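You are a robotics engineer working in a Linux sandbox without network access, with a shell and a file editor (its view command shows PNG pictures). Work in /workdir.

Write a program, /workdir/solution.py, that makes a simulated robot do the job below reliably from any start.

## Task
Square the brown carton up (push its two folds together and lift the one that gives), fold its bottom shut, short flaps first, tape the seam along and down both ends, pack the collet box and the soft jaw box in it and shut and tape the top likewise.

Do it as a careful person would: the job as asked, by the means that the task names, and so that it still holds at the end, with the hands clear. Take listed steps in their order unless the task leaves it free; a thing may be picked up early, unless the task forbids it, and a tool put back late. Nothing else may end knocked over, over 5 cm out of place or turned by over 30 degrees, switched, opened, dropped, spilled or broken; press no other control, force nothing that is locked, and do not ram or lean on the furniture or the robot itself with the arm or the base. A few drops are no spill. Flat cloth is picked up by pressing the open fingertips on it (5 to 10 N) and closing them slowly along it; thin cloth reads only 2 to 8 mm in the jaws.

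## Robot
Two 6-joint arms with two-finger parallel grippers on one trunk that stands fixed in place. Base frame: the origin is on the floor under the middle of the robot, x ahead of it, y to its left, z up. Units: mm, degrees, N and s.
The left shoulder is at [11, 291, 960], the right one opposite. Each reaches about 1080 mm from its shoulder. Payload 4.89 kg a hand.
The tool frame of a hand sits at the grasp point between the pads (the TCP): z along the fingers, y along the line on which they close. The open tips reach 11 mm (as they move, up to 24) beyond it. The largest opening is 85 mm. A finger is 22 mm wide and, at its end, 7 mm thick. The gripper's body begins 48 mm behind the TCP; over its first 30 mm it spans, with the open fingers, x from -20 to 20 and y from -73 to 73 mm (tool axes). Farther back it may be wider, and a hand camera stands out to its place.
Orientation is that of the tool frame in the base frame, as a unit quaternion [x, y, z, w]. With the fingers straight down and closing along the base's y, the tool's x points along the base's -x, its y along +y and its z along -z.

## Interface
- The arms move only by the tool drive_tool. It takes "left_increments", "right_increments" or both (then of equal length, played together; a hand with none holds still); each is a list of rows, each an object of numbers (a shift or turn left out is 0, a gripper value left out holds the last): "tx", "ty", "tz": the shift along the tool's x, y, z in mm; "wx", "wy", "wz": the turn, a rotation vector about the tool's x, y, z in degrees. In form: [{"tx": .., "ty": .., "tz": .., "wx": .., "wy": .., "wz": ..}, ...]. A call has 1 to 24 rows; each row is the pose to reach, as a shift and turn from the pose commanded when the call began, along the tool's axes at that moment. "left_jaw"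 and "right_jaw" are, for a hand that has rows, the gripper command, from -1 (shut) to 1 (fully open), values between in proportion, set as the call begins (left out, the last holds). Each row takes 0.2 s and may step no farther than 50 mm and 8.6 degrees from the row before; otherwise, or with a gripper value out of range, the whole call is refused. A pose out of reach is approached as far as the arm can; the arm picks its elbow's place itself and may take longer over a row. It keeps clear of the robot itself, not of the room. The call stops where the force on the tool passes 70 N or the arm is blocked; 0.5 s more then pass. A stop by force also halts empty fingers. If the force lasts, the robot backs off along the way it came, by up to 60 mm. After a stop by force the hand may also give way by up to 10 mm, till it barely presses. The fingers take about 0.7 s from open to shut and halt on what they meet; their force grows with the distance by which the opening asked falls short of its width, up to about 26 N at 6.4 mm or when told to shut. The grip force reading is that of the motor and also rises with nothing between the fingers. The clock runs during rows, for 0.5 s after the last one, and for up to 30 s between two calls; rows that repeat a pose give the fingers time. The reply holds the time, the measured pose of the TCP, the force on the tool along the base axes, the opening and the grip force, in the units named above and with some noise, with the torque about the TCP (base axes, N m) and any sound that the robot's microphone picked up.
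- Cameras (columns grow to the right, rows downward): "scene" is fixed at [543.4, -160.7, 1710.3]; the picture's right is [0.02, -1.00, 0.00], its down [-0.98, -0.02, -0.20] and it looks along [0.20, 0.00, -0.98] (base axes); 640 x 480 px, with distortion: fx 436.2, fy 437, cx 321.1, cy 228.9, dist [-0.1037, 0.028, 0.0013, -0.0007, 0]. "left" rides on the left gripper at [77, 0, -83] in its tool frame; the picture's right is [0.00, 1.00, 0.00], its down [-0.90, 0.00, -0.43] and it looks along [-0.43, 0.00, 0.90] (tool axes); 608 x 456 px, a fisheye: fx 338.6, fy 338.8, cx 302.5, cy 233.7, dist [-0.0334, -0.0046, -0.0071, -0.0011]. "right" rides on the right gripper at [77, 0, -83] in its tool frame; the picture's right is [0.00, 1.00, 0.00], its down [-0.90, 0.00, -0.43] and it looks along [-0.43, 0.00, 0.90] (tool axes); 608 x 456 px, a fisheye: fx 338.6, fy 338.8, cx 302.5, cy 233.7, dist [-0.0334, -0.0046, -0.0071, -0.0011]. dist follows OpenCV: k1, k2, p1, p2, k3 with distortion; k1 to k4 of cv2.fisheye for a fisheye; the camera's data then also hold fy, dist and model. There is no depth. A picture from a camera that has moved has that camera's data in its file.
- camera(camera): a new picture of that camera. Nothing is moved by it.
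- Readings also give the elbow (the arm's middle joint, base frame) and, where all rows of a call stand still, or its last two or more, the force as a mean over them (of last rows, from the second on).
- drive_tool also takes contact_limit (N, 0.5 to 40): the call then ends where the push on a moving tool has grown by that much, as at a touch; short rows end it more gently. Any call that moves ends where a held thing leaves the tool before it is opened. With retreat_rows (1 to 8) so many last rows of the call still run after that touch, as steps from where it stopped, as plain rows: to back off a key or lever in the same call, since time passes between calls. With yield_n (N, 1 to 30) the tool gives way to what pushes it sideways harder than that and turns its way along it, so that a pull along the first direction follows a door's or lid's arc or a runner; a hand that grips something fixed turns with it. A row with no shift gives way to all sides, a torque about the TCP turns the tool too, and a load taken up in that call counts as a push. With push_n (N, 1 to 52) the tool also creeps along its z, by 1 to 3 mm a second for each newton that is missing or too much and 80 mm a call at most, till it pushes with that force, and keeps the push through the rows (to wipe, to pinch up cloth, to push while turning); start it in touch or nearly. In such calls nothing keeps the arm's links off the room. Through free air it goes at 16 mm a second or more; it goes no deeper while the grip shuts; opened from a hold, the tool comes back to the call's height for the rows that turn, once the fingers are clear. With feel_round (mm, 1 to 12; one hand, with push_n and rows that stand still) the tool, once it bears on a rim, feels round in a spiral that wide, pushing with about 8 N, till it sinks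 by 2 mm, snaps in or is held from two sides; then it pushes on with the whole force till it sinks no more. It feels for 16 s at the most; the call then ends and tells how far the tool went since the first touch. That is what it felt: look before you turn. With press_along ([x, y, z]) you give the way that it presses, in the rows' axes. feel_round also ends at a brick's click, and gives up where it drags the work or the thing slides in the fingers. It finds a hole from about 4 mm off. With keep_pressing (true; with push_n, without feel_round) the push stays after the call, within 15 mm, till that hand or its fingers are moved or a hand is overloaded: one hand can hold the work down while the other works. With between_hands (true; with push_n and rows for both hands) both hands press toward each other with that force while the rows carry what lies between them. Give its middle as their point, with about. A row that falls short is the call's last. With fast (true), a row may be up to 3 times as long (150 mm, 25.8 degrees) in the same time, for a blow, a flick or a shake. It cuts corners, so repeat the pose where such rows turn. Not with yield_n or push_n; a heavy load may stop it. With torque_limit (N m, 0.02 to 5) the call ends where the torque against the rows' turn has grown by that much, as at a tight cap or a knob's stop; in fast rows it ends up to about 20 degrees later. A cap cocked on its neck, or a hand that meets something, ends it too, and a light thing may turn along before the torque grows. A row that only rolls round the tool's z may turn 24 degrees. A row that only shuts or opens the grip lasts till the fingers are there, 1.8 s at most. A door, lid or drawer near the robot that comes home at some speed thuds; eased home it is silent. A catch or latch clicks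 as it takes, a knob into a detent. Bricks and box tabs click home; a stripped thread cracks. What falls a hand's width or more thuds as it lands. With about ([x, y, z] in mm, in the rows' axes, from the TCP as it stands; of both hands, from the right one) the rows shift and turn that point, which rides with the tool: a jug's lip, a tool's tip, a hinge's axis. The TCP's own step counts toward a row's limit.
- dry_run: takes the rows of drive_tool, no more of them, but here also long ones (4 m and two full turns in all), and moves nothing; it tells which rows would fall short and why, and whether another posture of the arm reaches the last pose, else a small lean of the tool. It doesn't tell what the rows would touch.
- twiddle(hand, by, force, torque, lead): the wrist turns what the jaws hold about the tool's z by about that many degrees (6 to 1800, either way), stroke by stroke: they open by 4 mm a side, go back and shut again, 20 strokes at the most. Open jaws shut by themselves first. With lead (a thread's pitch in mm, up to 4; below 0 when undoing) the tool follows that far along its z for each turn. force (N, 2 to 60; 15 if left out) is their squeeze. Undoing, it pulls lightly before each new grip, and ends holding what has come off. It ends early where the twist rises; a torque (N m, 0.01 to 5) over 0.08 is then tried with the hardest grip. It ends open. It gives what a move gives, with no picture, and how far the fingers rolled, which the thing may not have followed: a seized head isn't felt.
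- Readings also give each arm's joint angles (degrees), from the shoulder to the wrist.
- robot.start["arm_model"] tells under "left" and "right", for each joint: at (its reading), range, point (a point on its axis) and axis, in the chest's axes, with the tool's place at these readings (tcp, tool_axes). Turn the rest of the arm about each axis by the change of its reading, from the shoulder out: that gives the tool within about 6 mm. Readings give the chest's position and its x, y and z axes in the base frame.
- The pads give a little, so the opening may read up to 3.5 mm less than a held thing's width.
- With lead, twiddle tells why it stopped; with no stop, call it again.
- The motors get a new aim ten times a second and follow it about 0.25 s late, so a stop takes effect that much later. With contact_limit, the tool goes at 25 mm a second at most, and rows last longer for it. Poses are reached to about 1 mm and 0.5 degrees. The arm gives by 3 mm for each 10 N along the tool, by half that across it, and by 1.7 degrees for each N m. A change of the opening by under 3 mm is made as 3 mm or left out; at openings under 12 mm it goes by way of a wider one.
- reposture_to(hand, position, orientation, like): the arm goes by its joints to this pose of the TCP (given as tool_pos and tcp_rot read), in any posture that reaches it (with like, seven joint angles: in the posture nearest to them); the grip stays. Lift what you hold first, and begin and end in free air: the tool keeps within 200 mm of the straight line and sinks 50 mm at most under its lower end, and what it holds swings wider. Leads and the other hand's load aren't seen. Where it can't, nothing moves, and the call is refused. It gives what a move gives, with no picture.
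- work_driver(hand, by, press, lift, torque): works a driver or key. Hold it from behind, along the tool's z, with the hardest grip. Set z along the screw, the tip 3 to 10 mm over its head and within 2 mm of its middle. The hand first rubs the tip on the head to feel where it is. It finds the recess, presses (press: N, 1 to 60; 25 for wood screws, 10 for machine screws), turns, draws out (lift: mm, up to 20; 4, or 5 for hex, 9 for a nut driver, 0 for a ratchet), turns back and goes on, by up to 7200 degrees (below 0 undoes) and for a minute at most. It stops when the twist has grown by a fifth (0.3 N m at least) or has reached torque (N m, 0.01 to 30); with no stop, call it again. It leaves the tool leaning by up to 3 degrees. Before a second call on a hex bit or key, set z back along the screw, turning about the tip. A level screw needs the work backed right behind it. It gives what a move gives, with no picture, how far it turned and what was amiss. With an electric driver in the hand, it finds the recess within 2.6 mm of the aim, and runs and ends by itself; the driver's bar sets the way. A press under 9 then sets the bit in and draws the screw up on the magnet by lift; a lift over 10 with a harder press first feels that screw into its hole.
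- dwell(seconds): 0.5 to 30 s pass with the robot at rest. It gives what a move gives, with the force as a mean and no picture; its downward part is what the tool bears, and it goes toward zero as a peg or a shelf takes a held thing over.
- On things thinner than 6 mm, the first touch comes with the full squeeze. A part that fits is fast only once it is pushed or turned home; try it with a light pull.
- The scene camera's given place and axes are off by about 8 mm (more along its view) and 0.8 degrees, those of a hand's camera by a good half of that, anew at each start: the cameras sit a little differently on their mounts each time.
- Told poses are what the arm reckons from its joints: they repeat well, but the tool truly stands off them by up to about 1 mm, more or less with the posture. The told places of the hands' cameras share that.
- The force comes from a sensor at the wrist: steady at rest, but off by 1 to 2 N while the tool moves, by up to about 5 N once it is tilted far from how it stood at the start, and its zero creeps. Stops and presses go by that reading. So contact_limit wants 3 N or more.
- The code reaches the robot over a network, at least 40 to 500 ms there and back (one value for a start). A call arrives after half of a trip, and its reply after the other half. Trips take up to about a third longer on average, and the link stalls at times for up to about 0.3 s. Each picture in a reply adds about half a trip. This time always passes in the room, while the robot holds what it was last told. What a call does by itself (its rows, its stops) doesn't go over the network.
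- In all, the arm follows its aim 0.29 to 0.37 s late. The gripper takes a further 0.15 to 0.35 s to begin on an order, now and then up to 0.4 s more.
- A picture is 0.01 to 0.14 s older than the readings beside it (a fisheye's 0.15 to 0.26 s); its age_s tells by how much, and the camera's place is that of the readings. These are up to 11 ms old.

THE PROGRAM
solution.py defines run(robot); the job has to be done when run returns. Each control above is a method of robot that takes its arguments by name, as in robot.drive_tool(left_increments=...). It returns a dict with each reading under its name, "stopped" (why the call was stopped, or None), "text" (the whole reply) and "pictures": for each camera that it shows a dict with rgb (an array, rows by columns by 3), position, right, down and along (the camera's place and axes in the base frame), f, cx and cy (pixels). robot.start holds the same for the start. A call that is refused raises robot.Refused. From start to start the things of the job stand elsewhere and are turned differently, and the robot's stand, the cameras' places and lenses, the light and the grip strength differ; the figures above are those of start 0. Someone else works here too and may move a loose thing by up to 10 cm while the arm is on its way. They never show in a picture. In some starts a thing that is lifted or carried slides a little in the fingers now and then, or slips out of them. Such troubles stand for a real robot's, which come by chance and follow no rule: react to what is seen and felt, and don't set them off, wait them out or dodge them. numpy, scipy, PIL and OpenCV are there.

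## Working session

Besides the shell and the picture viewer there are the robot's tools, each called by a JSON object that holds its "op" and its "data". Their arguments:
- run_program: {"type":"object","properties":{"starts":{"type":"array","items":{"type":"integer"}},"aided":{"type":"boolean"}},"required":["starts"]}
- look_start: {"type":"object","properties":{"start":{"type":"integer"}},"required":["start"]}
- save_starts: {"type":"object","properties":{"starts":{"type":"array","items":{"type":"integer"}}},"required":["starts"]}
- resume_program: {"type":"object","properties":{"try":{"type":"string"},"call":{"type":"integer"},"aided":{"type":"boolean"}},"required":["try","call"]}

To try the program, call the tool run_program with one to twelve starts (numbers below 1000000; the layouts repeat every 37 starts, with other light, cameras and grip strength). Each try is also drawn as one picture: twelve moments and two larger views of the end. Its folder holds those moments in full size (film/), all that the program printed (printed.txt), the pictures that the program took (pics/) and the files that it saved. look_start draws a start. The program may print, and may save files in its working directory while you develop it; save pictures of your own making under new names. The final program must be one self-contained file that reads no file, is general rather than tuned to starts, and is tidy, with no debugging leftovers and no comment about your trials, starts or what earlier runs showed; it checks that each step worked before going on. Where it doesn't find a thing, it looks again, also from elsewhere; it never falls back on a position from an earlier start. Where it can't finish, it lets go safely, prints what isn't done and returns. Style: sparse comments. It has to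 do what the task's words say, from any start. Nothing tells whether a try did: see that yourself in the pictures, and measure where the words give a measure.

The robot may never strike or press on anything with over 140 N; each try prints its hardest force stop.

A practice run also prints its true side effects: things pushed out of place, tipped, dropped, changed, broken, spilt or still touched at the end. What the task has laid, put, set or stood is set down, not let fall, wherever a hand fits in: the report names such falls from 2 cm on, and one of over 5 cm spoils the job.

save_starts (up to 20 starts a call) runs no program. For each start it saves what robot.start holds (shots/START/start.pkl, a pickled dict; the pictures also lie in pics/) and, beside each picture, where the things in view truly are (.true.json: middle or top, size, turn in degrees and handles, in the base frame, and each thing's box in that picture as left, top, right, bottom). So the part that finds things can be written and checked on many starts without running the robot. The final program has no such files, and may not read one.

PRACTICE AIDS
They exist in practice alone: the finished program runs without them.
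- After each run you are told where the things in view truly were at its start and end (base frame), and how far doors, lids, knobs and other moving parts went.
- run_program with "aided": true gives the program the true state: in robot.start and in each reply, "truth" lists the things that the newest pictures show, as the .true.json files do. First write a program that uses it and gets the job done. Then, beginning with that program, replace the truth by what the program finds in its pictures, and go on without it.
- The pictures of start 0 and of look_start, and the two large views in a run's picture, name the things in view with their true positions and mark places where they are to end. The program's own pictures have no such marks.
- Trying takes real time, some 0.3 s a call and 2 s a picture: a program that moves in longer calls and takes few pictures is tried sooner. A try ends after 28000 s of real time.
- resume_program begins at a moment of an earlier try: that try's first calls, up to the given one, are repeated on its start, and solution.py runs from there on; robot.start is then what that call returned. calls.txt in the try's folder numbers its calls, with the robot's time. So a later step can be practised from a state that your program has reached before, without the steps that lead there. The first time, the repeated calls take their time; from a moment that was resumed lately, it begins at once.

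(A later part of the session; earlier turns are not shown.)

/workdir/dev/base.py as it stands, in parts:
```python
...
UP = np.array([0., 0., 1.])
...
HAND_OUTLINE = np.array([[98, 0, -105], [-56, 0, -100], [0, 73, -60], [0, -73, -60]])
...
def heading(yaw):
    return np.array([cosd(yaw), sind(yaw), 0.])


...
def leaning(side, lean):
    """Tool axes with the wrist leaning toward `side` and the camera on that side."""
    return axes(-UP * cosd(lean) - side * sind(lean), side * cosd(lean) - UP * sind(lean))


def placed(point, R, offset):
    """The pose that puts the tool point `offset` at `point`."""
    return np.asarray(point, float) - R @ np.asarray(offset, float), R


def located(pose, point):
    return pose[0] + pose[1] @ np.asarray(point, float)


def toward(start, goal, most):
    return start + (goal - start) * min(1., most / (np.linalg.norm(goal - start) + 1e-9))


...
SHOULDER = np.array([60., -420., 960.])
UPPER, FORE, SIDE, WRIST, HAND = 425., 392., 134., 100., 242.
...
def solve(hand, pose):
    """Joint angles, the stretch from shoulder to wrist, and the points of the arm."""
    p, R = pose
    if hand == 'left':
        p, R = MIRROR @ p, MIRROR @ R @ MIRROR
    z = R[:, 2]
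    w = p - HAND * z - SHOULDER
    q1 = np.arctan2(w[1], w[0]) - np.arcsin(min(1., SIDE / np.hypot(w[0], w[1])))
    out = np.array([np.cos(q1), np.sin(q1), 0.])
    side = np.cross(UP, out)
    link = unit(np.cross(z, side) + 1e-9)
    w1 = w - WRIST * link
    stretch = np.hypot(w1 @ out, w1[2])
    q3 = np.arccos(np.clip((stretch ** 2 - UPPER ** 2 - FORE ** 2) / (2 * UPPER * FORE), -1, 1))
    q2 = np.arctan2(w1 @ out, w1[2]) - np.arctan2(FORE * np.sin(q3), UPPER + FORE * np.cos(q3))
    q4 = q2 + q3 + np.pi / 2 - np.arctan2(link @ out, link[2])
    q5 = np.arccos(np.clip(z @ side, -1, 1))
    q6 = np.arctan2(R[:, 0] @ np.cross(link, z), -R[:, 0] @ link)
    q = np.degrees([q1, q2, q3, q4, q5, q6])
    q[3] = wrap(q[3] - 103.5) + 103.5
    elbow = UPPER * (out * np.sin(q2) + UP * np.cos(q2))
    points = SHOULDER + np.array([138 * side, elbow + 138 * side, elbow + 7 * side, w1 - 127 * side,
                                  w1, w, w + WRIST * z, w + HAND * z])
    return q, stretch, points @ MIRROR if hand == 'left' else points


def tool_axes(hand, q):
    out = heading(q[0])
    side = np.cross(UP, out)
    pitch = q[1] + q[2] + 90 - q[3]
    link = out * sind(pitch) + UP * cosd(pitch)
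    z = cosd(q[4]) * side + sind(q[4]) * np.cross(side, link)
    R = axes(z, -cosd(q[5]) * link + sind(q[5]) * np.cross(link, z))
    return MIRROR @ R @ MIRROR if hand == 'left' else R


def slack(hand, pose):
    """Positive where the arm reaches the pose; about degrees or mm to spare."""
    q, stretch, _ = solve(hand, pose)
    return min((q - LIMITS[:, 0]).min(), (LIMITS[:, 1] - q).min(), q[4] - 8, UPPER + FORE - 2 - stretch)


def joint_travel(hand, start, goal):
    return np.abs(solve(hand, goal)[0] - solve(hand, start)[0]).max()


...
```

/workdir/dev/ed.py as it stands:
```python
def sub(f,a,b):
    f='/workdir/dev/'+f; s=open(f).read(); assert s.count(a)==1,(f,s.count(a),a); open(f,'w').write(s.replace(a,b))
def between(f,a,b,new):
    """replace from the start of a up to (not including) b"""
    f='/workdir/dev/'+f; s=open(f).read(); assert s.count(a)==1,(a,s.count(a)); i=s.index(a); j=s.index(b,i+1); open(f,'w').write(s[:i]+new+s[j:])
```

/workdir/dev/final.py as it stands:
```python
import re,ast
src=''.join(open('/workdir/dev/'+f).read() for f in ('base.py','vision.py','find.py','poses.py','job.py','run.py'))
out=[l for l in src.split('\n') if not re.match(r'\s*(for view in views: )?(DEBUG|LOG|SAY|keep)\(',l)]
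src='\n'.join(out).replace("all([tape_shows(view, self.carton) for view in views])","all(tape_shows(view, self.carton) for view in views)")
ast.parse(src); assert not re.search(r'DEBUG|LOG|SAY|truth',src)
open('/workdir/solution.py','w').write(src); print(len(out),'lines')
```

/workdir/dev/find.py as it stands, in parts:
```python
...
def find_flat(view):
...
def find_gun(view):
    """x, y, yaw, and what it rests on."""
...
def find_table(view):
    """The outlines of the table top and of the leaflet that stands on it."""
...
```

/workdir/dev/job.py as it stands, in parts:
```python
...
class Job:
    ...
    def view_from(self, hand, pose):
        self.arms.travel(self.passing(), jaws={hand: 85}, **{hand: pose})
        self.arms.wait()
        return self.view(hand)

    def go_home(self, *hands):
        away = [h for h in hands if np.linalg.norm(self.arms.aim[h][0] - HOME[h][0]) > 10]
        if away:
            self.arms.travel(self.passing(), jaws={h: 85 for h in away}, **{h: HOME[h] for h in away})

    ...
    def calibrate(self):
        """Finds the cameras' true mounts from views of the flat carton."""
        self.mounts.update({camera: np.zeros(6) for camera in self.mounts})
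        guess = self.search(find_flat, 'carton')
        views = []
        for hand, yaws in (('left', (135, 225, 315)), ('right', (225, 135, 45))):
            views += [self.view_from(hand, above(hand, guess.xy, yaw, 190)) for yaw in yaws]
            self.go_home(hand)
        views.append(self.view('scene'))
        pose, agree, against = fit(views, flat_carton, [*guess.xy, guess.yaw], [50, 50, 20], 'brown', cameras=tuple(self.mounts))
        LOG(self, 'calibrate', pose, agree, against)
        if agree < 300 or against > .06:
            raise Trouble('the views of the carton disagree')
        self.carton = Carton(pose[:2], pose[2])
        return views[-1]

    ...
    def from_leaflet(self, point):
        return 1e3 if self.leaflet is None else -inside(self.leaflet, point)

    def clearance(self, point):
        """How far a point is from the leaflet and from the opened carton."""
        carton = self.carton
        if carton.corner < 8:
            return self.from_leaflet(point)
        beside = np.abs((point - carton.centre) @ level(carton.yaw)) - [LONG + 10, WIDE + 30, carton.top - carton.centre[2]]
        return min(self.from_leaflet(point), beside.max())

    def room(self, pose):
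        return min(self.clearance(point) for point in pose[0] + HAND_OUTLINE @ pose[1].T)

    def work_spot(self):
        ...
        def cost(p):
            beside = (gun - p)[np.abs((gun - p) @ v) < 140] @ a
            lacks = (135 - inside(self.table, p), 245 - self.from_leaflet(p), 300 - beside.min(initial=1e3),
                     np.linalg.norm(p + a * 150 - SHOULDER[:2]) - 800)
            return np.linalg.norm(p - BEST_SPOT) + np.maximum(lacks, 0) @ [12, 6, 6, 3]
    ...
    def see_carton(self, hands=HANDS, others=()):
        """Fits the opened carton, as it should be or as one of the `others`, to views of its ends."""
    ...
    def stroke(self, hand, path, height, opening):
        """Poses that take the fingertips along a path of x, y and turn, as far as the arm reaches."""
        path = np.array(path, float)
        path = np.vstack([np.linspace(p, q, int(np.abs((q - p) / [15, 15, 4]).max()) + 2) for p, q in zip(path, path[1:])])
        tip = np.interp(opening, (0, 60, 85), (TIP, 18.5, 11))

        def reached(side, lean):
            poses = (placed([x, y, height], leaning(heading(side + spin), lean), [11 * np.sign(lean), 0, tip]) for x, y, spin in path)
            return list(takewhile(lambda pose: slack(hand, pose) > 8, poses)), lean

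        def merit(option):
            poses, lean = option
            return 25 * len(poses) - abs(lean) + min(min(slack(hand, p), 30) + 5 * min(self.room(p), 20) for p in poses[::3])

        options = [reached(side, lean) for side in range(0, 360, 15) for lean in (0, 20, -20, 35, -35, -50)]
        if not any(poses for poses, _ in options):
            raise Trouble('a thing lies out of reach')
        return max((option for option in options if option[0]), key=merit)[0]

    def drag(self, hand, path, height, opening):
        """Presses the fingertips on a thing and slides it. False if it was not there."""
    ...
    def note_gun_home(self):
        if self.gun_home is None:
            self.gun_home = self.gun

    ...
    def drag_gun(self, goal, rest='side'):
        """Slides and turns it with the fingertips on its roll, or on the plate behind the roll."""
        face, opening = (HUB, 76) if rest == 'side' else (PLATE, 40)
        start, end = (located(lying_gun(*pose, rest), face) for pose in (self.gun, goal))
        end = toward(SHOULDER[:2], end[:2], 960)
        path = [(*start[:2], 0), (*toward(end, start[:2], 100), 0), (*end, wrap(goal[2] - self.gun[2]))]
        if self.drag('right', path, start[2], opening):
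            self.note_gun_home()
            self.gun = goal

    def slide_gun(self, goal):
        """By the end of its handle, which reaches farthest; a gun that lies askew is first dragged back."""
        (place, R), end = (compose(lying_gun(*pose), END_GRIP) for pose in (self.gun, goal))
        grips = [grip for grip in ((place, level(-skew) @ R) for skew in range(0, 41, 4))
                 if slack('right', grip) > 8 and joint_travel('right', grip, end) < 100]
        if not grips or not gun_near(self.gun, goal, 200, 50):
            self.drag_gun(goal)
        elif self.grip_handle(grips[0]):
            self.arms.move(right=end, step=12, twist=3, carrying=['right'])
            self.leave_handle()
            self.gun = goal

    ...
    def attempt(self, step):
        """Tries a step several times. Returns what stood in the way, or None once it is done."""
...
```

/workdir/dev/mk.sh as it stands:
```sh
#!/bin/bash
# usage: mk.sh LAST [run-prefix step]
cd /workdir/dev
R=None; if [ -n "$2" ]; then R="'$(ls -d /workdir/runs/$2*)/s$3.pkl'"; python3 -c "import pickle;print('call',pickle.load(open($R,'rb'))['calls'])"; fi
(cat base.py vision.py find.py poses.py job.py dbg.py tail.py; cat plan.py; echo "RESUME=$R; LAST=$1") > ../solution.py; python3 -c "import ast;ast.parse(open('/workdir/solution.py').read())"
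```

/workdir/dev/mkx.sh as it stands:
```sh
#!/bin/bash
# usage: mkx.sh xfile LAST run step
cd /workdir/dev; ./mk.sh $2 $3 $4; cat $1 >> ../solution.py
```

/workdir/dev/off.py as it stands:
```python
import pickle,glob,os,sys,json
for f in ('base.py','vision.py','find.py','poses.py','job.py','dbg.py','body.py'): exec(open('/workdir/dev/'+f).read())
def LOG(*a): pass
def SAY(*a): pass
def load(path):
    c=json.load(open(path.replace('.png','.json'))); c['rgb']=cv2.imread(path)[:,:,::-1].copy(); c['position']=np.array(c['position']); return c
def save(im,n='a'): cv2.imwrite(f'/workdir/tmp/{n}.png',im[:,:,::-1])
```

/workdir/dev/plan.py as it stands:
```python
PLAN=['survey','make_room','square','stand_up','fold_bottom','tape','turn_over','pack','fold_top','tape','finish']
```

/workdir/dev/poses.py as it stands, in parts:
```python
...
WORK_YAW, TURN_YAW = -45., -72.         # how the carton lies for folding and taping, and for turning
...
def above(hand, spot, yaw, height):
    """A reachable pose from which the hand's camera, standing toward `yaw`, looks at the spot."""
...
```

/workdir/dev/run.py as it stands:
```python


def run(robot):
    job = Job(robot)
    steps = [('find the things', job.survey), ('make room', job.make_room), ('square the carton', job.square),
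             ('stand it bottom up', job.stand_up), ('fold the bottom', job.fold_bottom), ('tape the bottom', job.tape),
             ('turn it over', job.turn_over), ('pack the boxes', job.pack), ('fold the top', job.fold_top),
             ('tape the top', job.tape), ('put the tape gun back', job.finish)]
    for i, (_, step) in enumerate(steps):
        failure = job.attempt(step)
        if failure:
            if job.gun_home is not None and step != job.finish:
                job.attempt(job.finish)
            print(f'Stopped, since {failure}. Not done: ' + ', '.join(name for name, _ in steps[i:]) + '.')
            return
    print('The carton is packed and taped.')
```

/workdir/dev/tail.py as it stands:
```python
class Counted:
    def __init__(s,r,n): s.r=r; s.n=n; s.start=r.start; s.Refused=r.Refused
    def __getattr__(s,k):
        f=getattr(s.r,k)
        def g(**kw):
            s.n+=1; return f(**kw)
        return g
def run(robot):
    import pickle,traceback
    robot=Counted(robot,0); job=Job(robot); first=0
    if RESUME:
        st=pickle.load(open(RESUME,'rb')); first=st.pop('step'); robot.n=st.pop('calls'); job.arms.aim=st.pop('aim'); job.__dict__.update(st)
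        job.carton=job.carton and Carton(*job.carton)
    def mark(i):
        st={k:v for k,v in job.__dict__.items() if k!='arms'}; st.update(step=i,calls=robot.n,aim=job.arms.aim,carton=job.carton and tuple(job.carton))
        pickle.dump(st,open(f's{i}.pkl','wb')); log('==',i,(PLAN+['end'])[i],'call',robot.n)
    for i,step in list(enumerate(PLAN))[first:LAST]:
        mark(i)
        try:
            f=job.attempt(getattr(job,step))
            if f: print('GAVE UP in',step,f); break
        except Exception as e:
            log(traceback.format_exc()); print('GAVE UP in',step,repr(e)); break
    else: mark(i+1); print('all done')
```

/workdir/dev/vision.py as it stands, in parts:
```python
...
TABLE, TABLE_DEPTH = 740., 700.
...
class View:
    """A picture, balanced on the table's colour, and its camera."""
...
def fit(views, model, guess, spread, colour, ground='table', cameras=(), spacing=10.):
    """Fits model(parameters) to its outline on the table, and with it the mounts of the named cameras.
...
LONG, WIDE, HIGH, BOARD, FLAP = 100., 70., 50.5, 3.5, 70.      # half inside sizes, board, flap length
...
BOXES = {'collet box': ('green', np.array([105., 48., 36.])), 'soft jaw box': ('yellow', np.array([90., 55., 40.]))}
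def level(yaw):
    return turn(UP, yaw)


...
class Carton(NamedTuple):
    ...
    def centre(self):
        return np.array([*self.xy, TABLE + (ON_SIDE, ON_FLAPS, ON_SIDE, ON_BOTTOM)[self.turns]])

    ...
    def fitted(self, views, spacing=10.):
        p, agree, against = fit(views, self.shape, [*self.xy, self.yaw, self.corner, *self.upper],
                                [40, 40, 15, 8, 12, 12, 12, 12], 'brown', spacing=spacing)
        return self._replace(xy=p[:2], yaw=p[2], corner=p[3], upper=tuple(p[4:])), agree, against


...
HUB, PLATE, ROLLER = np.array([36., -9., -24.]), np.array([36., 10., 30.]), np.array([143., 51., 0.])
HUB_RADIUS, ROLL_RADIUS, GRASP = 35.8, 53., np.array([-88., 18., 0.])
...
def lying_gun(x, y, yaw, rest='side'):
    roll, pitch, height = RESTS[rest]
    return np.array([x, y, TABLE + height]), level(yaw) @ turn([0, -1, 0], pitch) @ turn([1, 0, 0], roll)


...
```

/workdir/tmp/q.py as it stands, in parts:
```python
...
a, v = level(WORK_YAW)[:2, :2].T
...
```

```bash
cd /workdir; cp dev/job.py dev/job_066.py; grep -n "solve(" dev/body.py dev/mock.py dev/base.py dev/job.py dev/poses.py | cut -c1-150; python3 - <<'E'
exec(open('/workdir/dev/ed.py').read())
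sub('job.py','''        """Finds the cameras' true mounts from views of the flat carton."""''','''        """Finds the cameras' true mounts from turned and shifted views of the flat carton."""''')
sub('job.py','''        views = []
        for hand, yaws in (('left', (135, 225, 315)), ('right', (225, 135, 45))):
            views += [self.view_from(hand, above(hand, guess.xy, yaw, 190)) for yaw in yaws]
            self.go_home(hand)
''','''        a, views = heading(WORK_YAW)[:2], []
        for hand, stands in (('left', ((135, 0), (225, -110), (225, 60), (315, 0))),
                             ('right', ((225, 110), (225, -60), (135, 0), (45, 0)))):
            views += [self.view_from(hand, above(hand, guess.xy + a * shift, yaw, 190)) for yaw, shift in stands]
            self.go_home(hand)
''')
between('job.py','    def clearance(self, point):','    def room(self, pose):','''    def from_carton(self, point):
        carton = self.carton
        if carton.corner < 8:
            return 1e3
        return max(np.abs((point - carton.centre) @ level(carton.yaw)) - [LONG + 10, WIDE + 30, carton.top - carton.centre[2]])

    def clearance(self, point):
        """How far a point is from the leaflet and from the opened carton."""
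        return min(self.from_leaflet(point), self.from_carton(point))

''')
between('job.py','        def reached(side, lean):','        if not any(poses for poses, _ in options):','''        def possible(pose):
            return slack(hand, pose) > 8 and (pose[0] + HAND_OUTLINE @ pose[1].T)[:, 2].min() > TABLE + 25

        def reached(side, lean):
            poses = (placed([x, y, height], leaning(heading(side + spin), lean), [11 * np.sign(lean), 0, tip]) for x, y, spin in path)
            return list(takewhile(possible, poses)), lean

        def room(pose):
            return min(self.room(pose), *(self.from_carton(joint) - 60 for joint in solve(hand, pose)[2]))

        def merit(option):
            poses, lean = option
            return 25 * len(poses) - abs(lean) + min(min(slack(hand, p), 30) + 5 * min(room(p), 20) for p in poses[::3])

        options = [reached(side, lean) for side in range(0, 360, 15) for lean in (0, 20, -20, 35, -35, 50, -50, 60)]
''')
sub('job.py','''        start, end = (located(lying_gun(*pose, rest), face) for pose in (self.gun, goal))
        end = toward(SHOULDER[:2], end[:2], 960)
''','''        start, end = (located(lying_gun(*pose, rest), face) for pose in (self.gun, goal))
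        if from_shoulder(start) > 1040:
            return self.pull_gun(rest)
        end = toward(SHOULDER[:2], end[:2], 960)
''')
sub('job.py','''    def slide_gun(self, goal):''','''    def pull_gun(self, rest):
        """Draws a far gun nearer by the rim of its roll, its roller or its handle, whichever is nearest."""
        pose = lying_gun(*self.gun, rest)
        rim = toward(located(pose, HUB * [1, 1, 0]), SHOULDER * [1, 1, 0] + UP * pose[0][2], 43)
        parts = (rim + UP * 24, located(pose, ROLLER) + UP * 24, located(pose, GRASP - [30, 0, 0]) + UP * 15)
        start = min(parts, key=from_shoulder)
        if self.drag('right', [(*start[:2], 0), (*toward(start[:2], SHOULDER[:2], 100), 0)], start[2], 0):
            self.note_gun_home()

    def slide_gun(self, goal):''')
sub('base.py','''def joint_travel(''','''def from_shoulder(point):
    return np.linalg.norm(point[:2] - SHOULDER[:2])


def joint_travel(''')
sub('job.py','np.linalg.norm(p + a * 150 - SHOULDER[:2]) - 800','from_shoulder(p + a * 150) - 800')
E
cat dev/x11.py; cat tmp/m.py | head -40
```

```text
dev/body.py:3:    P = solve(hand, pose)[2]
dev/base.py:100:def solve(hand, pose):
dev/base.py:138:    q, stretch, _ = solve(hand, pose)
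dev/base.py:143:    return np.abs(solve(hand, goal)[0] - solve(hand, start)[0]).max()
dev/base.py:156:    qa, qb = solve(hand, start)[0], solve(hand, goal)[0]

def gun_truth(self):
    t=truth(self.arms).get('red tape gun',{})
    return f"{t.get('centre')} yaw {t.get('yaw')} tilt {t.get('tilt')}"
def drops(self):
    arms=self.arms; a,v=level(WORK_YAW)[:,:2].T
    while DROPS:
        self.take_gun(); du,dv,yaw,roll=DROPS.pop(0)
        p=np.array([*self.carton.xy,TABLE+165])+a*du+v*dv
        h=compose((p,level(yaw)@turn([0,-1,0],-42)@turn([1,0,0],roll)),self.gun_grip)
        arms.move(right=[shifted(q,UP*40) for q in swing('right',arms.aim['right'],h)]+[h],step=30,twist=8)
        arms.grip(6,right=70); self.gun_grip=None
        arms.move(right=shifted(backed(arms.aim['right'],40),UP*90))
        r=find_gun(self.view_from('right',above('right',p,200,300)))
        log('DROP',du,dv,yaw,roll,'->',r,gun_truth(self)); print('DROP',r)
        if r and r[1] in('roll','roller'):
            self.gun=r[0]; pose = lying_gun(*self.gun, r[1])
            start, end = (located(pose, [*HUB[:2], z]) for z in (50, -40))
            poses = self.stroke('right', [(*start[:2], 0), (*end[:2], 0)], start[2] + 27, 0)
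            arms.travel(self.passing(), jaws={'right': 0}, right=shifted(poses[0], UP * 60))
            if arms.move(right=poses[0], step=8, contact_limit=6):
                arms.move(right=shifted(poses[-1], UP * 40), step=10, contact_limit=15)
            arms.lift('right',50)
    self.return_gun()
Job.turn_over=Job.finish=drops
DROPS=[(340,60,60,60),(370,60,110,70),(360,90,30,60)]
exec(open('/workdir/dev/mock.py').read())
whole(eval(sys.argv[1]))
```

```bash
cd /workdir; python3 - <<'E'
exec(open('/workdir/dev/ed.py').read())
s=open('dev/base.py').read()
old=s[s.index('def solve(hand, pose):'):s.index('def tool_axes(')]
b=open('dev/body.py').read().replace('P = solve(hand, pose)[2]','P = solve_all(hand, pose)[2]')
open('dev/body.py','w').write(old.replace('def solve(','def solve_all(')+b)
sub('base.py','"""Joint angles, the stretch from shoulder to wrist, and the points of the arm."""','"""Joint angles, the stretch from shoulder to wrist, and the places of the wrist\'s joints."""')
between('base.py','    elbow = UPPER * (out','    return q, stretch, points','''    points = SHOULDER + np.array([w1 - 127 * side, w1, w])
''')
E
sed -n 98,122p dev/base.py
cat > dev/x13.py <<'E'

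def run(robot):
    import glob,json,os
    robot=Counted(robot,0); job=Job(robot); d='/workdir/runs/066_start330/pics/'
    def V(k):
        c=json.load(open(d+k+'.json')); c['rgb']=cv2.imread(d+k+'.png')[:,:,::-1].copy(); c['position']=np.array(c['position'])
        return View(k.split('_')[1],c,job.mounts)
    g=find_flat(V('002_scene')); ks=sorted(os.path.basename(f)[:-4] for f in glob.glob(d+'*.png'))[4:11]
    fit([V(k) for k in ks], flat_carton, [*g.xy, g.yaw], [50, 50, 20], 'brown', cameras=tuple(job.mounts))
    scene=V(ks[-1]); job.table,job.leaflet=find_table(scene); job.gun=job.gun_home=find_gun(scene)[0]; job.spot=job.work_spot()
    job.carton=Carton(job.spot,-45,3,88,(52,89,52,89),(90,90,90,90)); job.packed={n:0 for n in BOXES}; job.seated=set(BOXES)
    job.see_carton()
    for step in STEPS:
        f=job.attempt(getattr(job,step))
        if f: print('GAVE UP',step,f); return
    print('all done')
STEPS=['tape','finish']
E
cd dev; ./mkx.sh x13.py 11; cd ..; cat > tmp/c6.py <<'E'
exec(open('/workdir/dev/off.py').read())
class A:
    def __init__(s): pass
j=Job.__new__(Job); j.carton=Carton(np.array([694.,-35]),-45,3,88,(52,89,52,89),(90,)*4); j.leaflet=None
def drag(hand,path,height,opening):
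    try: p=j.stroke(hand,path,height,opening)
    except Trouble as e: print('  ',e); return
    print('  ',np.array(path[0]),opening,len(p),'z',p[0][1][:,2]*100,'x',p[0][1][:,0]*100,'slack',round(slack(hand,p[0])),'carton',round(min(j.from_carton(q) for pp in p for q in solve(hand,pp)[2])))
j.drag=drag
for g in ((1138,-216,152),(1180,-216,152),(1200,-300,90),(1150,-330,0),(1130,-100,-90),(1020,-280,136),(1100,-250,170),(1082,-246,168),(892,-374,120)):
    j.gun=np.array(g,float); print(g,round(from_shoulder(located(lying_gun(*g),HUB)))); j.drag_gun(np.array([1076,-383,25.]))
E
python3 tmp/c6.py
```

```text
def solve(hand, pose):
    """Joint angles, the stretch from shoulder to wrist, and the places of the wrist's joints."""
    p, R = pose
    if hand == 'left':
        p, R = MIRROR @ p, MIRROR @ R @ MIRROR
    z = R[:, 2]
    w = p - HAND * z - SHOULDER
    q1 = np.arctan2(w[1], w[0]) - np.arcsin(min(1., SIDE / np.hypot(w[0], w[1])))
    out = np.array([np.cos(q1), np.sin(q1), 0.])
    side = np.cross(UP, out)
    link = unit(np.cross(z, side) + 1e-9)
    w1 = w - WRIST * link
    stretch = np.hypot(w1 @ out, w1[2])
    q3 = np.arccos(np.clip((stretch ** 2 - UPPER ** 2 - FORE ** 2) / (2 * UPPER * FORE), -1, 1))
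    q2 = np.arctan2(w1 @ out, w1[2]) - np.arctan2(FORE * np.sin(q3), UPPER + FORE * np.cos(q3))
    q4 = q2 + q3 + np.pi / 2 - np.arctan2(link @ out, link[2])
    q5 = np.arccos(np.clip(z @ side, -1, 1))
    q6 = np.arctan2(R[:, 0] @ np.cross(link, z), -R[:, 0] @ link)
    q = np.degrees([q1, q2, q3, q4, q5, q6])
    q[3] = wrap(q[3] - 103.5) + 103.5
    points = SHOULDER + np.array([w1 - 127 * side, w1, w])
    return q, stretch, points @ MIRROR if hand == 'left' else points

(1138, -216, 152) 1064
   [1059.9 -215.7    0. ] 0 8 z [ 55.4  14.8 -81.9] x [-79.1 -21.2 -57.4] slack 30 carton 92
(1180, -216, 152) 1105
   [1101.8 -215.3    0. ] 0 8 z [ 74.   19.8 -64.3] x [-62.1 -16.6 -76.6] slack 22 carton 106
(1200, -300, 90) 1142
   a thing lies out of reach
(1150, -330, 0) 1130
   [1032. -348.    0.] 0 8 z [ 34.2  -0.  -94. ] x [-94.    0.  -34.2] slack 23 carton 156
(1130, -100, -90) 1116
   [1079. -243.    0.] 0 8 z [ 55.4  14.8 -81.9] x [-79.1 -21.2 -57.4] slack 16 carton 121
(1020, -280, 136) 941
   [ 987.9 -261.5    0. ] 76 31 z [ 28.7  49.7 -81.9] x [-41.  -70.9 -57.4] slack 44 carton 143
(1100, -250, 170) 1017
   [1063.  -252.6    0. ] 76 34 z [ 43.3  75.  -50. ] x [-25.  -43.3 -86.6] slack 12 carton 83
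(1082, -246, 168) 1000
   [1044.9 -247.3    0. ] 76 35 z [ 38.3  66.3 -64.3] x [-32.1 -55.7 -76.6] slack 25 carton 99
(892, -374, 120) 809
   [ 866.2 -347.3    0. ] 76 30 z [ 17.1  29.6 -94. ] x [-47.  -81.4 -34.2] slack 62 carton 172
```

{"op": "resume_program", "data": {"try": "066_start330", "call": 413, "aided": true}}

```text
start 330: the program ran to its end; ended at 1292 s after 122 calls; force stops 0; side effects: none; picture: runs/067_start330/film.png
truly, at the start (base frame, mm): collet box middle [620.0, -30.0, 758.0], turned 3.0 degrees; brown carton inside top [797.0, -145.0, 813.0], turned -57.0 degrees; soft jaw box middle [716.0, 56.0, 760.0], turned 103.0 degrees; brown carton front bottom flap middle [762.0, -167.0, 742.0], turned to 0.0 degrees (shut 90.0, open 0.0); brown carton left bottom flap middle [749.0, -140.0, 748.0], turned to 0.0 degrees (shut 90.0, open 0.0); brown carton back bottom flap middle [837.0, -285.0, 751.0], turned to 0.0 degrees (shut 90.0, open 0.0); brown carton left wall middle [818.0, -95.0, 748.0], turned to 2.0 degrees (shut 90.0, open 0.0)
truly, at the end (base frame, mm): brown carton middle [745.0, 14.0, 792.0], turned -44.0 degrees
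truly, parts that move: brown carton front bottom flap turns from 90 (shut) to 0 (open) degrees: 0 at the start, 0 to 90.3 on the way, 90 at the end; brown carton left bottom flap turns from 90 (shut) to 0 (open) degrees: 0 at the start, 0 to 147.8 on the way, 89.7 at the end; brown carton back bottom flap turns from 90 (shut) to 0 (open) degrees: 0 at the start, 0 to 90.3 on the way, 90 at the end; brown carton left wall turns from 90 (shut) to 0 (open) degrees: 2 at the start, 2 to 135 on the way, 87.7 at the end; brown carton left top flap turns from 90 (shut) to 0 (open) degrees: 0 at the start, 0 to 115.6 on the way, 89.9 at the end; brown carton front top flap turns from 90 (shut) to 0 (open) degrees: 0 at the start, -41.7 to 90.3 on the way, 90.3 at the end; brown carton back wall turns from 90 (shut) to 0 (open) degrees: 178 at the start, 45 to 178 on the way, 92.3 at the end; brown carton back top flap turns from 90 (shut) to 0 (open) degrees: 0 at the start, -48.4 to 90.3 on the way, 90.1 at the end
all done
```

```bash
cd /workdir; grep -E "^(gun|grip|TROUBLE|  dragged|  laid|  STOP|  MSG)" runs/067_start330/log.txt | cut -c1-170 | grep -v "left hand): the held"
```

```text
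gun t1008 n8 (array([1137.1, -217.1,  152.1]), 'side') [1139.0, -218.0, 769.0] 152.0 
  dragged True off 1.2 8 z [ 0.6  0.1 -0.8] t1018 L [-0.  -1.4  0.7] R [ 1.   0.5 -0.9] btf=50 ftf=50 lw=88 c=[743, 15, 792] y=-44 t=90
gun t1024 n15 (array([1064.1, -225.6,  152.5]), 'side') [1064.0, -227.0, 769.0] 152.0 
  dragged True off 1.6 36 z [ 0.4  0.7 -0.6] t1040 L [-0.5 -1.8  0.8] R [-1.   4.5  6.5] btf=50 ftf=50 lw=88 c=[743, 15, 792] y=-44 t=90
gun t1047 n23 (array([1018.8, -378.2,   60. ]), 'side') [1018.0, -380.0, 769.0] 59.0 
  STOP t 1064.7 stopped in row 13 (right hand): the held thing left the tool; the comm
gun t1074 n33 (array([1056.2, -370.8,  101.9]), 'side') [1056.0, -372.0, 769.0] 101.0 
  dragged True off 1.5 22 z [ 0.5  0.3 -0.8] t1087 L [ 0.4 -2.1  0.5] R [2.5 3.1 5.6] btf=50 ftf=50 lw=88 c=[743, 15, 792] y=-44 t=90
gun t1093 n40 (array([1011.8, -382.3,   67.9]), 'side') [1011.0, -384.0, 769.0] 67.0 
gun t1123 n51 (array([1067.5, -380.1,   29.8]), 'side') [1067.0, -382.0, 769.0] 29.0 
grip t1147 n59 [-39.9  26.3   0.8  -0. ] 40 {'yaw': 135.0, 'tilt': 90} 
grip t1157 n67 [-39.8  26.3   0.9  -0.2] 40 {'yaw': 135.0, 'tilt': 90} 
grip t1164 n69 [-39.8  26.6   0.8  -0.1] 40 {'yaw': 138.0, 'tilt': 89} 
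grip t1188 n78 [-42.6  27.6   0.8  -2.7] 40 {'yaw': -42.0, 'tilt': 90} 
grip t1200 n83 [-43.7  27.3   0.9  -2.2] 40 {'yaw': -45.0, 'tilt': 89} 
  MSG t 1214.8 heard snap
  laid [ 0.  0. -3.] t1232 L [-1.1  2.1 -1.5] R [0.7 0.8 5.9] lw=88 c=[745, 14, 792] y=-44 t=90
gun t1257 n110 (array([1071.6, -374.4,   30.7]), 'side') [1071.0, -376.0, 769.0] 30.0 
gun t1286 n121 (array([1087.6, -379.8,   29.6]), 'side') [1087.0, -382.0, 769.0] 29.0 
```

```bash
cd /workdir; cd dev; ./mk.sh 1
```

```text
(no output)
```

{"op": "run_program", "data": {"starts": [333,332,330,300,307]}}

```text
start 333: the program ran to its end; ended at 56 s after 30 calls; force stops 0; side effects: none; picture: runs/068_start333/film.png
truly, at the start (base frame, mm): brown carton middle [745.0, -153.0, 742.0], turned -17.0 degrees; collet box middle [561.0, -58.0, 758.0], turned -160.0 degrees; brown carton inside top [732.0, -195.0, 813.0], turned -17.0 degrees; soft jaw box middle [651.0, 144.0, 760.0], turned 19.0 degrees; brown carton left top flap middle [740.0, -65.0, 748.0], turned to 0.0 degrees (shut 90.0, open 0.0); brown carton left bottom flap middle [692.0, -223.0, 748.0], turned to 0.0 degrees (shut 90.0, open 0.0); brown carton front top flap middle [770.0, -70.0, 742.0], turned to 0.0 degrees (shut 90.0, open 0.0); brown carton left wall middle [716.0, -144.0, 748.0], turned to 2.0 degrees (shut 90.0, open 0.0); brown carton front bottom flap middle [719.0, -235.0, 742.0], turned to 0.0 degrees (shut 90.0, open 0.0)
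truly, at the end (base frame, mm): brown carton middle [745.0, -153.0, 742.0], turned -17.0 degrees; collet box middle [561.0, -58.0, 758.0], turned -160.0 degrees; brown carton inside top [732.0, -195.0, 813.0], turned -17.0 degrees; soft jaw box middle [651.0, 144.0, 760.0], turned 19.0 degrees
truly, parts that move: brown carton left top flap turns from 90 (shut) to 0 (open) degrees: 0 at the start, 0 to 0 on the way, 0 at the end; brown carton left bottom flap turns from 90 (shut) to 0 (open) degrees: 0 at the start, 0 to 0 on the way, 0 at the end; brown carton front top flap turns from 90 (shut) to 0 (open) degrees: 0 at the start, 0 to 0 on the way, 0 at the end; brown carton left wall turns from 90 (shut) to 0 (open) degrees: 2 at the start, 2 to 2 on the way, 2 at the end; brown carton front bottom flap turns from 90 (shut) to 0 (open) degrees: 0 at the start, 0 to 0 on the way, 0 at the end; brown carton back wall turns from 90 (shut) to 0 (open) degrees: 178 at the start, 178 to 178 on the way, 178 at the end; brown carton back top flap turns from 90 (shut) to 0 (open) degrees: 0 at the start, 0 to 0 on the way, 0 at the end; brown carton back bottom flap turns from 90 (shut) to 0 (open) degrees: 0 at the start, 0 to 0 on the way, 0 at the end
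all done

start 332: the program ran to its end; ended at 59 s after 31 calls; force stops 0; side effects: none; picture: runs/068_start332/film.png
truly, at the start (base frame, mm): brown carton middle [755.0, -54.0, 742.0], turned -24.0 degrees; collet box middle [604.0, 108.0, 758.0], turned 41.0 degrees; brown carton inside top [737.0, -94.0, 813.0], turned -24.0 degrees; soft jaw box middle [715.0, 205.0, 760.0], turned -174.0 degrees; brown carton left bottom flap middle [694.0, -117.0, 748.0], turned to 0.0 degrees (shut 90.0, open 0.0); brown carton front bottom flap middle [720.0, -132.0, 742.0], turned to 0.0 degrees (shut 90.0, open 0.0); brown carton left wall middle [728.0, -41.0, 748.0], turned to 2.0 degrees (shut 90.0, open 0.0); brown carton back bottom flap middle [848.0, -190.0, 751.0], turned to 0.0 degrees (shut 90.0, open 0.0); brown carton back wall middle [883.0, -111.0, 751.0], turned to 178.0 degrees (shut 90.0, open 0.0); brown carton left top flap middle [762.0, 34.0, 748.0], turned to 0.0 degrees (shut 90.0, open 0.0); brown carton front top flap middle [791.0, 25.0, 742.0], turned to 0.0 degrees (shut 90.0, open 0.0); brown carton back top flap middle [918.0, -32.0, 751.0], turned to 0.0 degrees (shut 90.0, open 0.0); leaflet middle [1011.0, 207.0, 873.0], turned -52.0 degrees
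truly, at the end (base frame, mm): brown carton middle [755.0, -54.0, 742.0], turned -24.0 degrees; collet box middle [604.0, 108.0, 758.0], turned 41.0 degrees; brown carton inside top [737.0, -94.0, 813.0], turned -24.0 degrees; soft jaw box middle [715.0, 205.0, 760.0], turned -174.0 degrees
truly, parts that move: brown carton left bottom flap turns from 90 (shut) to 0 (open) degrees: 0 at the start, 0 to 0 on the way, 0 at the end; brown carton front bottom flap turns from 90 (shut) to 0 (open) degrees: 0 at the start, 0 to 0 on the way, 0 at the end; brown carton left wall turns from 90 (shut) to 0 (open) degrees: 2 at the start, 2 to 2 on the way, 2 at the end; brown carton back bottom flap turns from 90 (shut) to 0 (open) degrees: 0 at the start, 0 to 0 on the way, 0 at the end; brown carton back wall turns from 90 (shut) to 0 (open) degrees: 178 at the start, 178 to 178 on the way, 178 at the end; brown carton left top flap turns from 90 (shut) to 0 (open) degrees: 0 at the start, 0 to 0 on the way, 0 at the end; brown carton front top flap turns from 90 (shut) to 0 (open) degrees: 0 at the start, 0 to 0 on the way, 0 at the end; brown carton back top flap turns from 90 (shut) to 0 (open) degrees: 0 at the start, 0 to 0 on the way, 0 at the end
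all done

start 330: the program ran to its end; ended at 55 s after 30 calls; force stops 0; side effects: none; picture: runs/068_start330/film.png
truly, at the start (base frame, mm): collet box middle [620.0, -30.0, 758.0], turned 3.0 degrees; brown carton inside top [797.0, -145.0, 813.0], turned -57.0 degrees; soft jaw box middle [716.0, 56.0, 760.0], turned 103.0 degrees; brown carton front bottom flap middle [762.0, -167.0, 742.0], turned to 0.0 degrees (shut 90.0, open 0.0); brown carton left bottom flap middle [749.0, -140.0, 748.0], turned to 0.0 degrees (shut 90.0, open 0.0); brown carton back bottom flap middle [837.0, -285.0, 751.0], turned to 0.0 degrees (shut 90.0, open 0.0); brown carton left wall middle [818.0, -95.0, 748.0], turned to 2.0 degrees (shut 90.0, open 0.0)
truly, at the end (base frame, mm): collet box middle [620.0, -30.0, 758.0], turned 3.0 degrees; brown carton inside top [797.0, -145.0, 813.0], turned -57.0 degrees; soft jaw box middle [716.0, 56.0, 760.0], turned 103.0 degrees
truly, parts that move: brown carton front bottom flap turns from 90 (shut) to 0 (open) degrees: 0 at the start, 0 to 0 on the way, 0 at the end; brown carton left bottom flap turns from 90 (shut) to 0 (open) degrees: 0 at the start, 0 to 0 on the way, 0 at the end; brown carton back bottom flap turns from 90 (shut) to 0 (open) degrees: 0 at the start, 0 to 0 on the way, 0 at the end; brown carton left wall turns from 90 (shut) to 0 (open) degrees: 2 at the start, 2 to 2 on the way, 2 at the end; brown carton left top flap turns from 90 (shut) to 0 (open) degrees: 0 at the start, 0 to 0 on the way, 0 at the end; brown carton front top flap turns from 90 (shut) to 0 (open) degrees: 0 at the start, 0 to 0 on the way, 0 at the end; brown carton back wall turns from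 90 (shut) to 0 (open) degrees: 178 at the start, 178 to 178 on the way, 178 at the end; brown carton back top flap turns from 90 (shut) to 0 (open) degrees: 0 at the start, 0 to 0 on the way, 0 at the end
all done

start 300: the program ran to its end; ended at 57 s after 30 calls; force stops 0; side effects: none; picture: runs/068_start300/film.png
truly, at the start (base frame, mm): brown carton middle [682.0, -95.0, 742.0], turned -45.0 degrees; collet box middle [539.0, -20.0, 758.0], turned -142.0 degrees; brown carton inside top [651.0, -127.0, 813.0], turned -45.0 degrees; soft jaw box middle [639.0, 161.0, 760.0], turned -160.0 degrees; brown carton back bottom flap middle [720.0, -255.0, 751.0], turned to 0.0 degrees (shut 90.0, open 0.0); brown carton front bottom flap middle [621.0, -157.0, 742.0], turned to 0.0 degrees (shut 90.0, open 0.0); brown carton back wall middle [781.0, -194.0, 751.0], turned to 178.0 degrees (shut 90.0, open 0.0); brown carton left bottom flap middle [603.0, -132.0, 748.0], turned to 0.0 degrees (shut 90.0, open 0.0); brown carton left top flap middle [719.0, -16.0, 748.0], turned to 0.0 degrees (shut 90.0, open 0.0); brown carton left wall middle [661.0, -74.0, 748.0], turned to 2.0 degrees (shut 90.0, open 0.0); brown carton front top flap middle [743.0, -34.0, 742.0], turned to 0.0 degrees (shut 90.0, open 0.0); brown carton back top flap middle [842.0, -133.0, 751.0], turned to 0.0 degrees (shut 90.0, open 0.0); red tape gun middle [969.0, -341.0, 769.0], turned 55.0 degrees
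truly, at the end (base frame, mm): collet box middle [539.0, -20.0, 758.0], turned -142.0 degrees; brown carton inside top [651.0, -127.0, 813.0], turned -45.0 degrees; soft jaw box middle [639.0, 161.0, 760.0], turned -160.0 degrees
truly, parts that move: brown carton back bottom flap turns from 90 (shut) to 0 (open) degrees: 0 at the start, 0 to 0 on the way, 0 at the end; brown carton front bottom flap turns from 90 (shut) to 0 (open) degrees: 0 at the start, 0 to 0 on the way, 0 at the end; brown carton back wall turns from 90 (shut) to 0 (open) degrees: 178 at the start, 178 to 178 on the way, 178 at the end; brown carton left bottom flap turns from 90 (shut) to 0 (open) degrees: 0 at the start, 0 to 0 on the way, 0 at the end; brown carton left top flap turns from 90 (shut) to 0 (open) degrees: 0 at the start, 0 to 0 on the way, 0 at the end; brown carton left wall turns from 90 (shut) to 0 (open) degrees: 2 at the start, 2 to 2 on the way, 2 at the end; brown carton front top flap turns from 90 (shut) to 0 (open) degrees: 0 at the start, 0 to 0 on the way, 0 at the end; brown carton back top flap turns from 90 (shut) to 0 (open) degrees: 0 at the start, 0 to 0 on the way, 0 at the end
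all done

start 307: the program ran to its end; ended at 61 s after 31 calls; force stops 0; side effects: none; picture: runs/068_start307/film.png
truly, at the start (base frame, mm): brown carton middle [753.0, -25.0, 742.0], turned -45.0 degrees; collet box middle [544.0, 38.0, 758.0], turned -22.0 degrees; brown carton inside top [722.0, -56.0, 813.0], turned -45.0 degrees; soft jaw box middle [642.0, 238.0, 760.0], turned 148.0 degrees; brown carton front bottom flap middle [692.0, -86.0, 742.0], turned to 0.0 degrees (shut 90.0, open 0.0); brown carton left bottom flap middle [673.0, -62.0, 748.0], turned to 0.0 degrees (shut 90.0, open 0.0); brown carton back bottom flap middle [791.0, -185.0, 751.0], turned to 0.0 degrees (shut 90.0, open 0.0); brown carton left wall middle [732.0, -3.0, 748.0], turned to 2.0 degrees (shut 90.0, open 0.0); brown carton back wall middle [852.0, -124.0, 751.0], turned to 178.0 degrees (shut 90.0, open 0.0); brown carton left top flap middle [790.0, 55.0, 748.0], turned to 0.0 degrees (shut 90.0, open 0.0)
truly, at the end (base frame, mm): collet box middle [544.0, 38.0, 758.0], turned -22.0 degrees; brown carton inside top [722.0, -56.0, 813.0], turned -45.0 degrees; soft jaw box middle [642.0, 238.0, 760.0], turned 148.0 degrees
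truly, parts that move: brown carton front bottom flap turns from 90 (shut) to 0 (open) degrees: 0 at the start, 0 to 0 on the way, 0 at the end; brown carton left bottom flap turns from 90 (shut) to 0 (open) degrees: 0 at the start, 0 to 0 on the way, 0 at the end; brown carton back bottom flap turns from 90 (shut) to 0 (open) degrees: 0 at the start, 0 to 0 on the way, 0 at the end; brown carton left wall turns from 90 (shut) to 0 (open) degrees: 2 at the start, 2 to 2 on the way, 2 at the end; brown carton back wall turns from 90 (shut) to 0 (open) degrees: 178 at the start, 178 to 178 on the way, 178 at the end; brown carton left top flap turns from 90 (shut) to 0 (open) degrees: 0 at the start, 0 to 0 on the way, 0 at the end; brown carton front top flap turns from 90 (shut) to 0 (open) degrees: 0 at the start, 0 to 0 on the way, 0 at the end; brown carton back top flap turns from 90 (shut) to 0 (open) degrees: 0 at the start, 0 to 0 on the way, 0 at the end
all done
```

```bash
cd /workdir; python3 dev/final.py; cat > tmp/c7.py <<'E'
exec(open('/workdir/dev/off.py').read())
def pics(d):
    P=sorted((int(os.path.basename(f).split('_')[0]),os.path.basename(f).split('_')[1][:-4],f) for f in glob.glob(d+'/pics/*.png'))
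    return [p for p in P if p[0]>0]
def one(d,old):
    P=pics(d); mounts={c:np.zeros(6) for c in ('scene','left','right')}
    V=lambda p: View(p[1],load(p[2]),mounts)
    g=find_flat(V(P[0])); n=next(i for i in range(1,20) if P[i][1]=='scene')
    pose,ag,ct=fit([V(p) for p in P[1:n+1]], flat_carton, [*g.xy, g.yaw], [50, 50, 20], 'brown', cameras=tuple(mounts))
    P=pics(old)
    pairs=[(P[i],P[i+1]) for i in range(10,len(P)-1) if P[i][1]=='left' and P[i+1][1]=='right' and P[i+1][0]==P[i][0]+1]
    res=''
    for pr in pairs[1:5]:
        vs=[V(p) for p in pr]
        mid=(vs[0].data['position']+vs[1].data['position'])/2; dd=vs[1].data['position']-vs[0].data['position']
        if mid[2]<1060: continue
        c=Carton(mid[:2],np.degrees(np.arctan2(dd[1],dd[0])),1,88)
        f=c.fitted(vs); a,b=[c.fitted([v])[0] for v in vs]
        res=f"ends {f[1]} {f[2]:.2f} corner {f[0].corner:.1f} L-R(a,v) {(a.xy-b.xy)@level(c.yaw)[:2,:2]}"; break
    return f"{d[-12:]} yaw {pose[2]:.1f} {ag} {ct:.2f} rolls {np.array([mounts[c][5] for c in mounts])} {res}"
if __name__=='__main__':
    for d in sorted(glob.glob(f'runs/{sys.argv[1]}_*')):
        if len(sys.argv)>2:
            old=[o for o in sorted(glob.glob('runs/*'+d[-8:])) if o[5:8] in('055','065','066')][0]
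            print(one(old,old)); print(one(d,old))
        else: print(one(d,d))
E
python3 tmp/c7.py 068 old
```

```text
1673 lines
055_start300 yaw -44.9 871 0.00 rolls [-0.6 -0.5 -0.2] ends 112 0.10 corner 88.0 L-R(a,v) [8.7 2.6]
068_start300 yaw -45.0 1157 0.00 rolls [-0.5 -0.4 -0.1] ends 105 0.05 corner 88.0 L-R(a,v) [8.7 2.2]
055_start307 yaw -44.8 795 0.00 rolls [ 0.1 -0.5 -0.5] ends 120 0.19 corner 87.3 L-R(a,v) [8.3 0.8]
068_start307 yaw -45.0 1074 0.00 rolls [ 0.3 -0.4 -0.4] ends 118 0.19 corner 87.5 L-R(a,v) [8.4 0.5]
066_start330 yaw -56.7 769 0.01 rolls [-0.1 -0.9 -0.6] ends 98 0.19 corner 87.4 L-R(a,v) [8.6 0.8]
068_start330 yaw -56.9 973 0.00 rolls [ 0.1 -0.8 -0.4] ends 104 0.21 corner 86.6 L-R(a,v) [9.  0.3]
066_start332 yaw -23.4 798 0.00 rolls [-0.2 -0.6 -0.9] ends 77 0.10 corner 91.3 L-R(a,v) [9.  3.2]
068_start332 yaw -24.1 991 0.00 rolls [ 0.3 -0.1 -0.3] ends 107 0.00 corner 91.8 L-R(a,v) [8.8 1.2]
066_start333 yaw -15.4 736 0.03 rolls [-1.5 -1.5 -1.3] ends 89 0.33 corner 95.7 L-R(a,v) [9.1 2.9]
068_start333 yaw -16.0 830 0.03 rolls [-0.9 -1.1 -0.6] ends 100 0.22 corner 89.8 L-R(a,v) [10.2  0.3]
```

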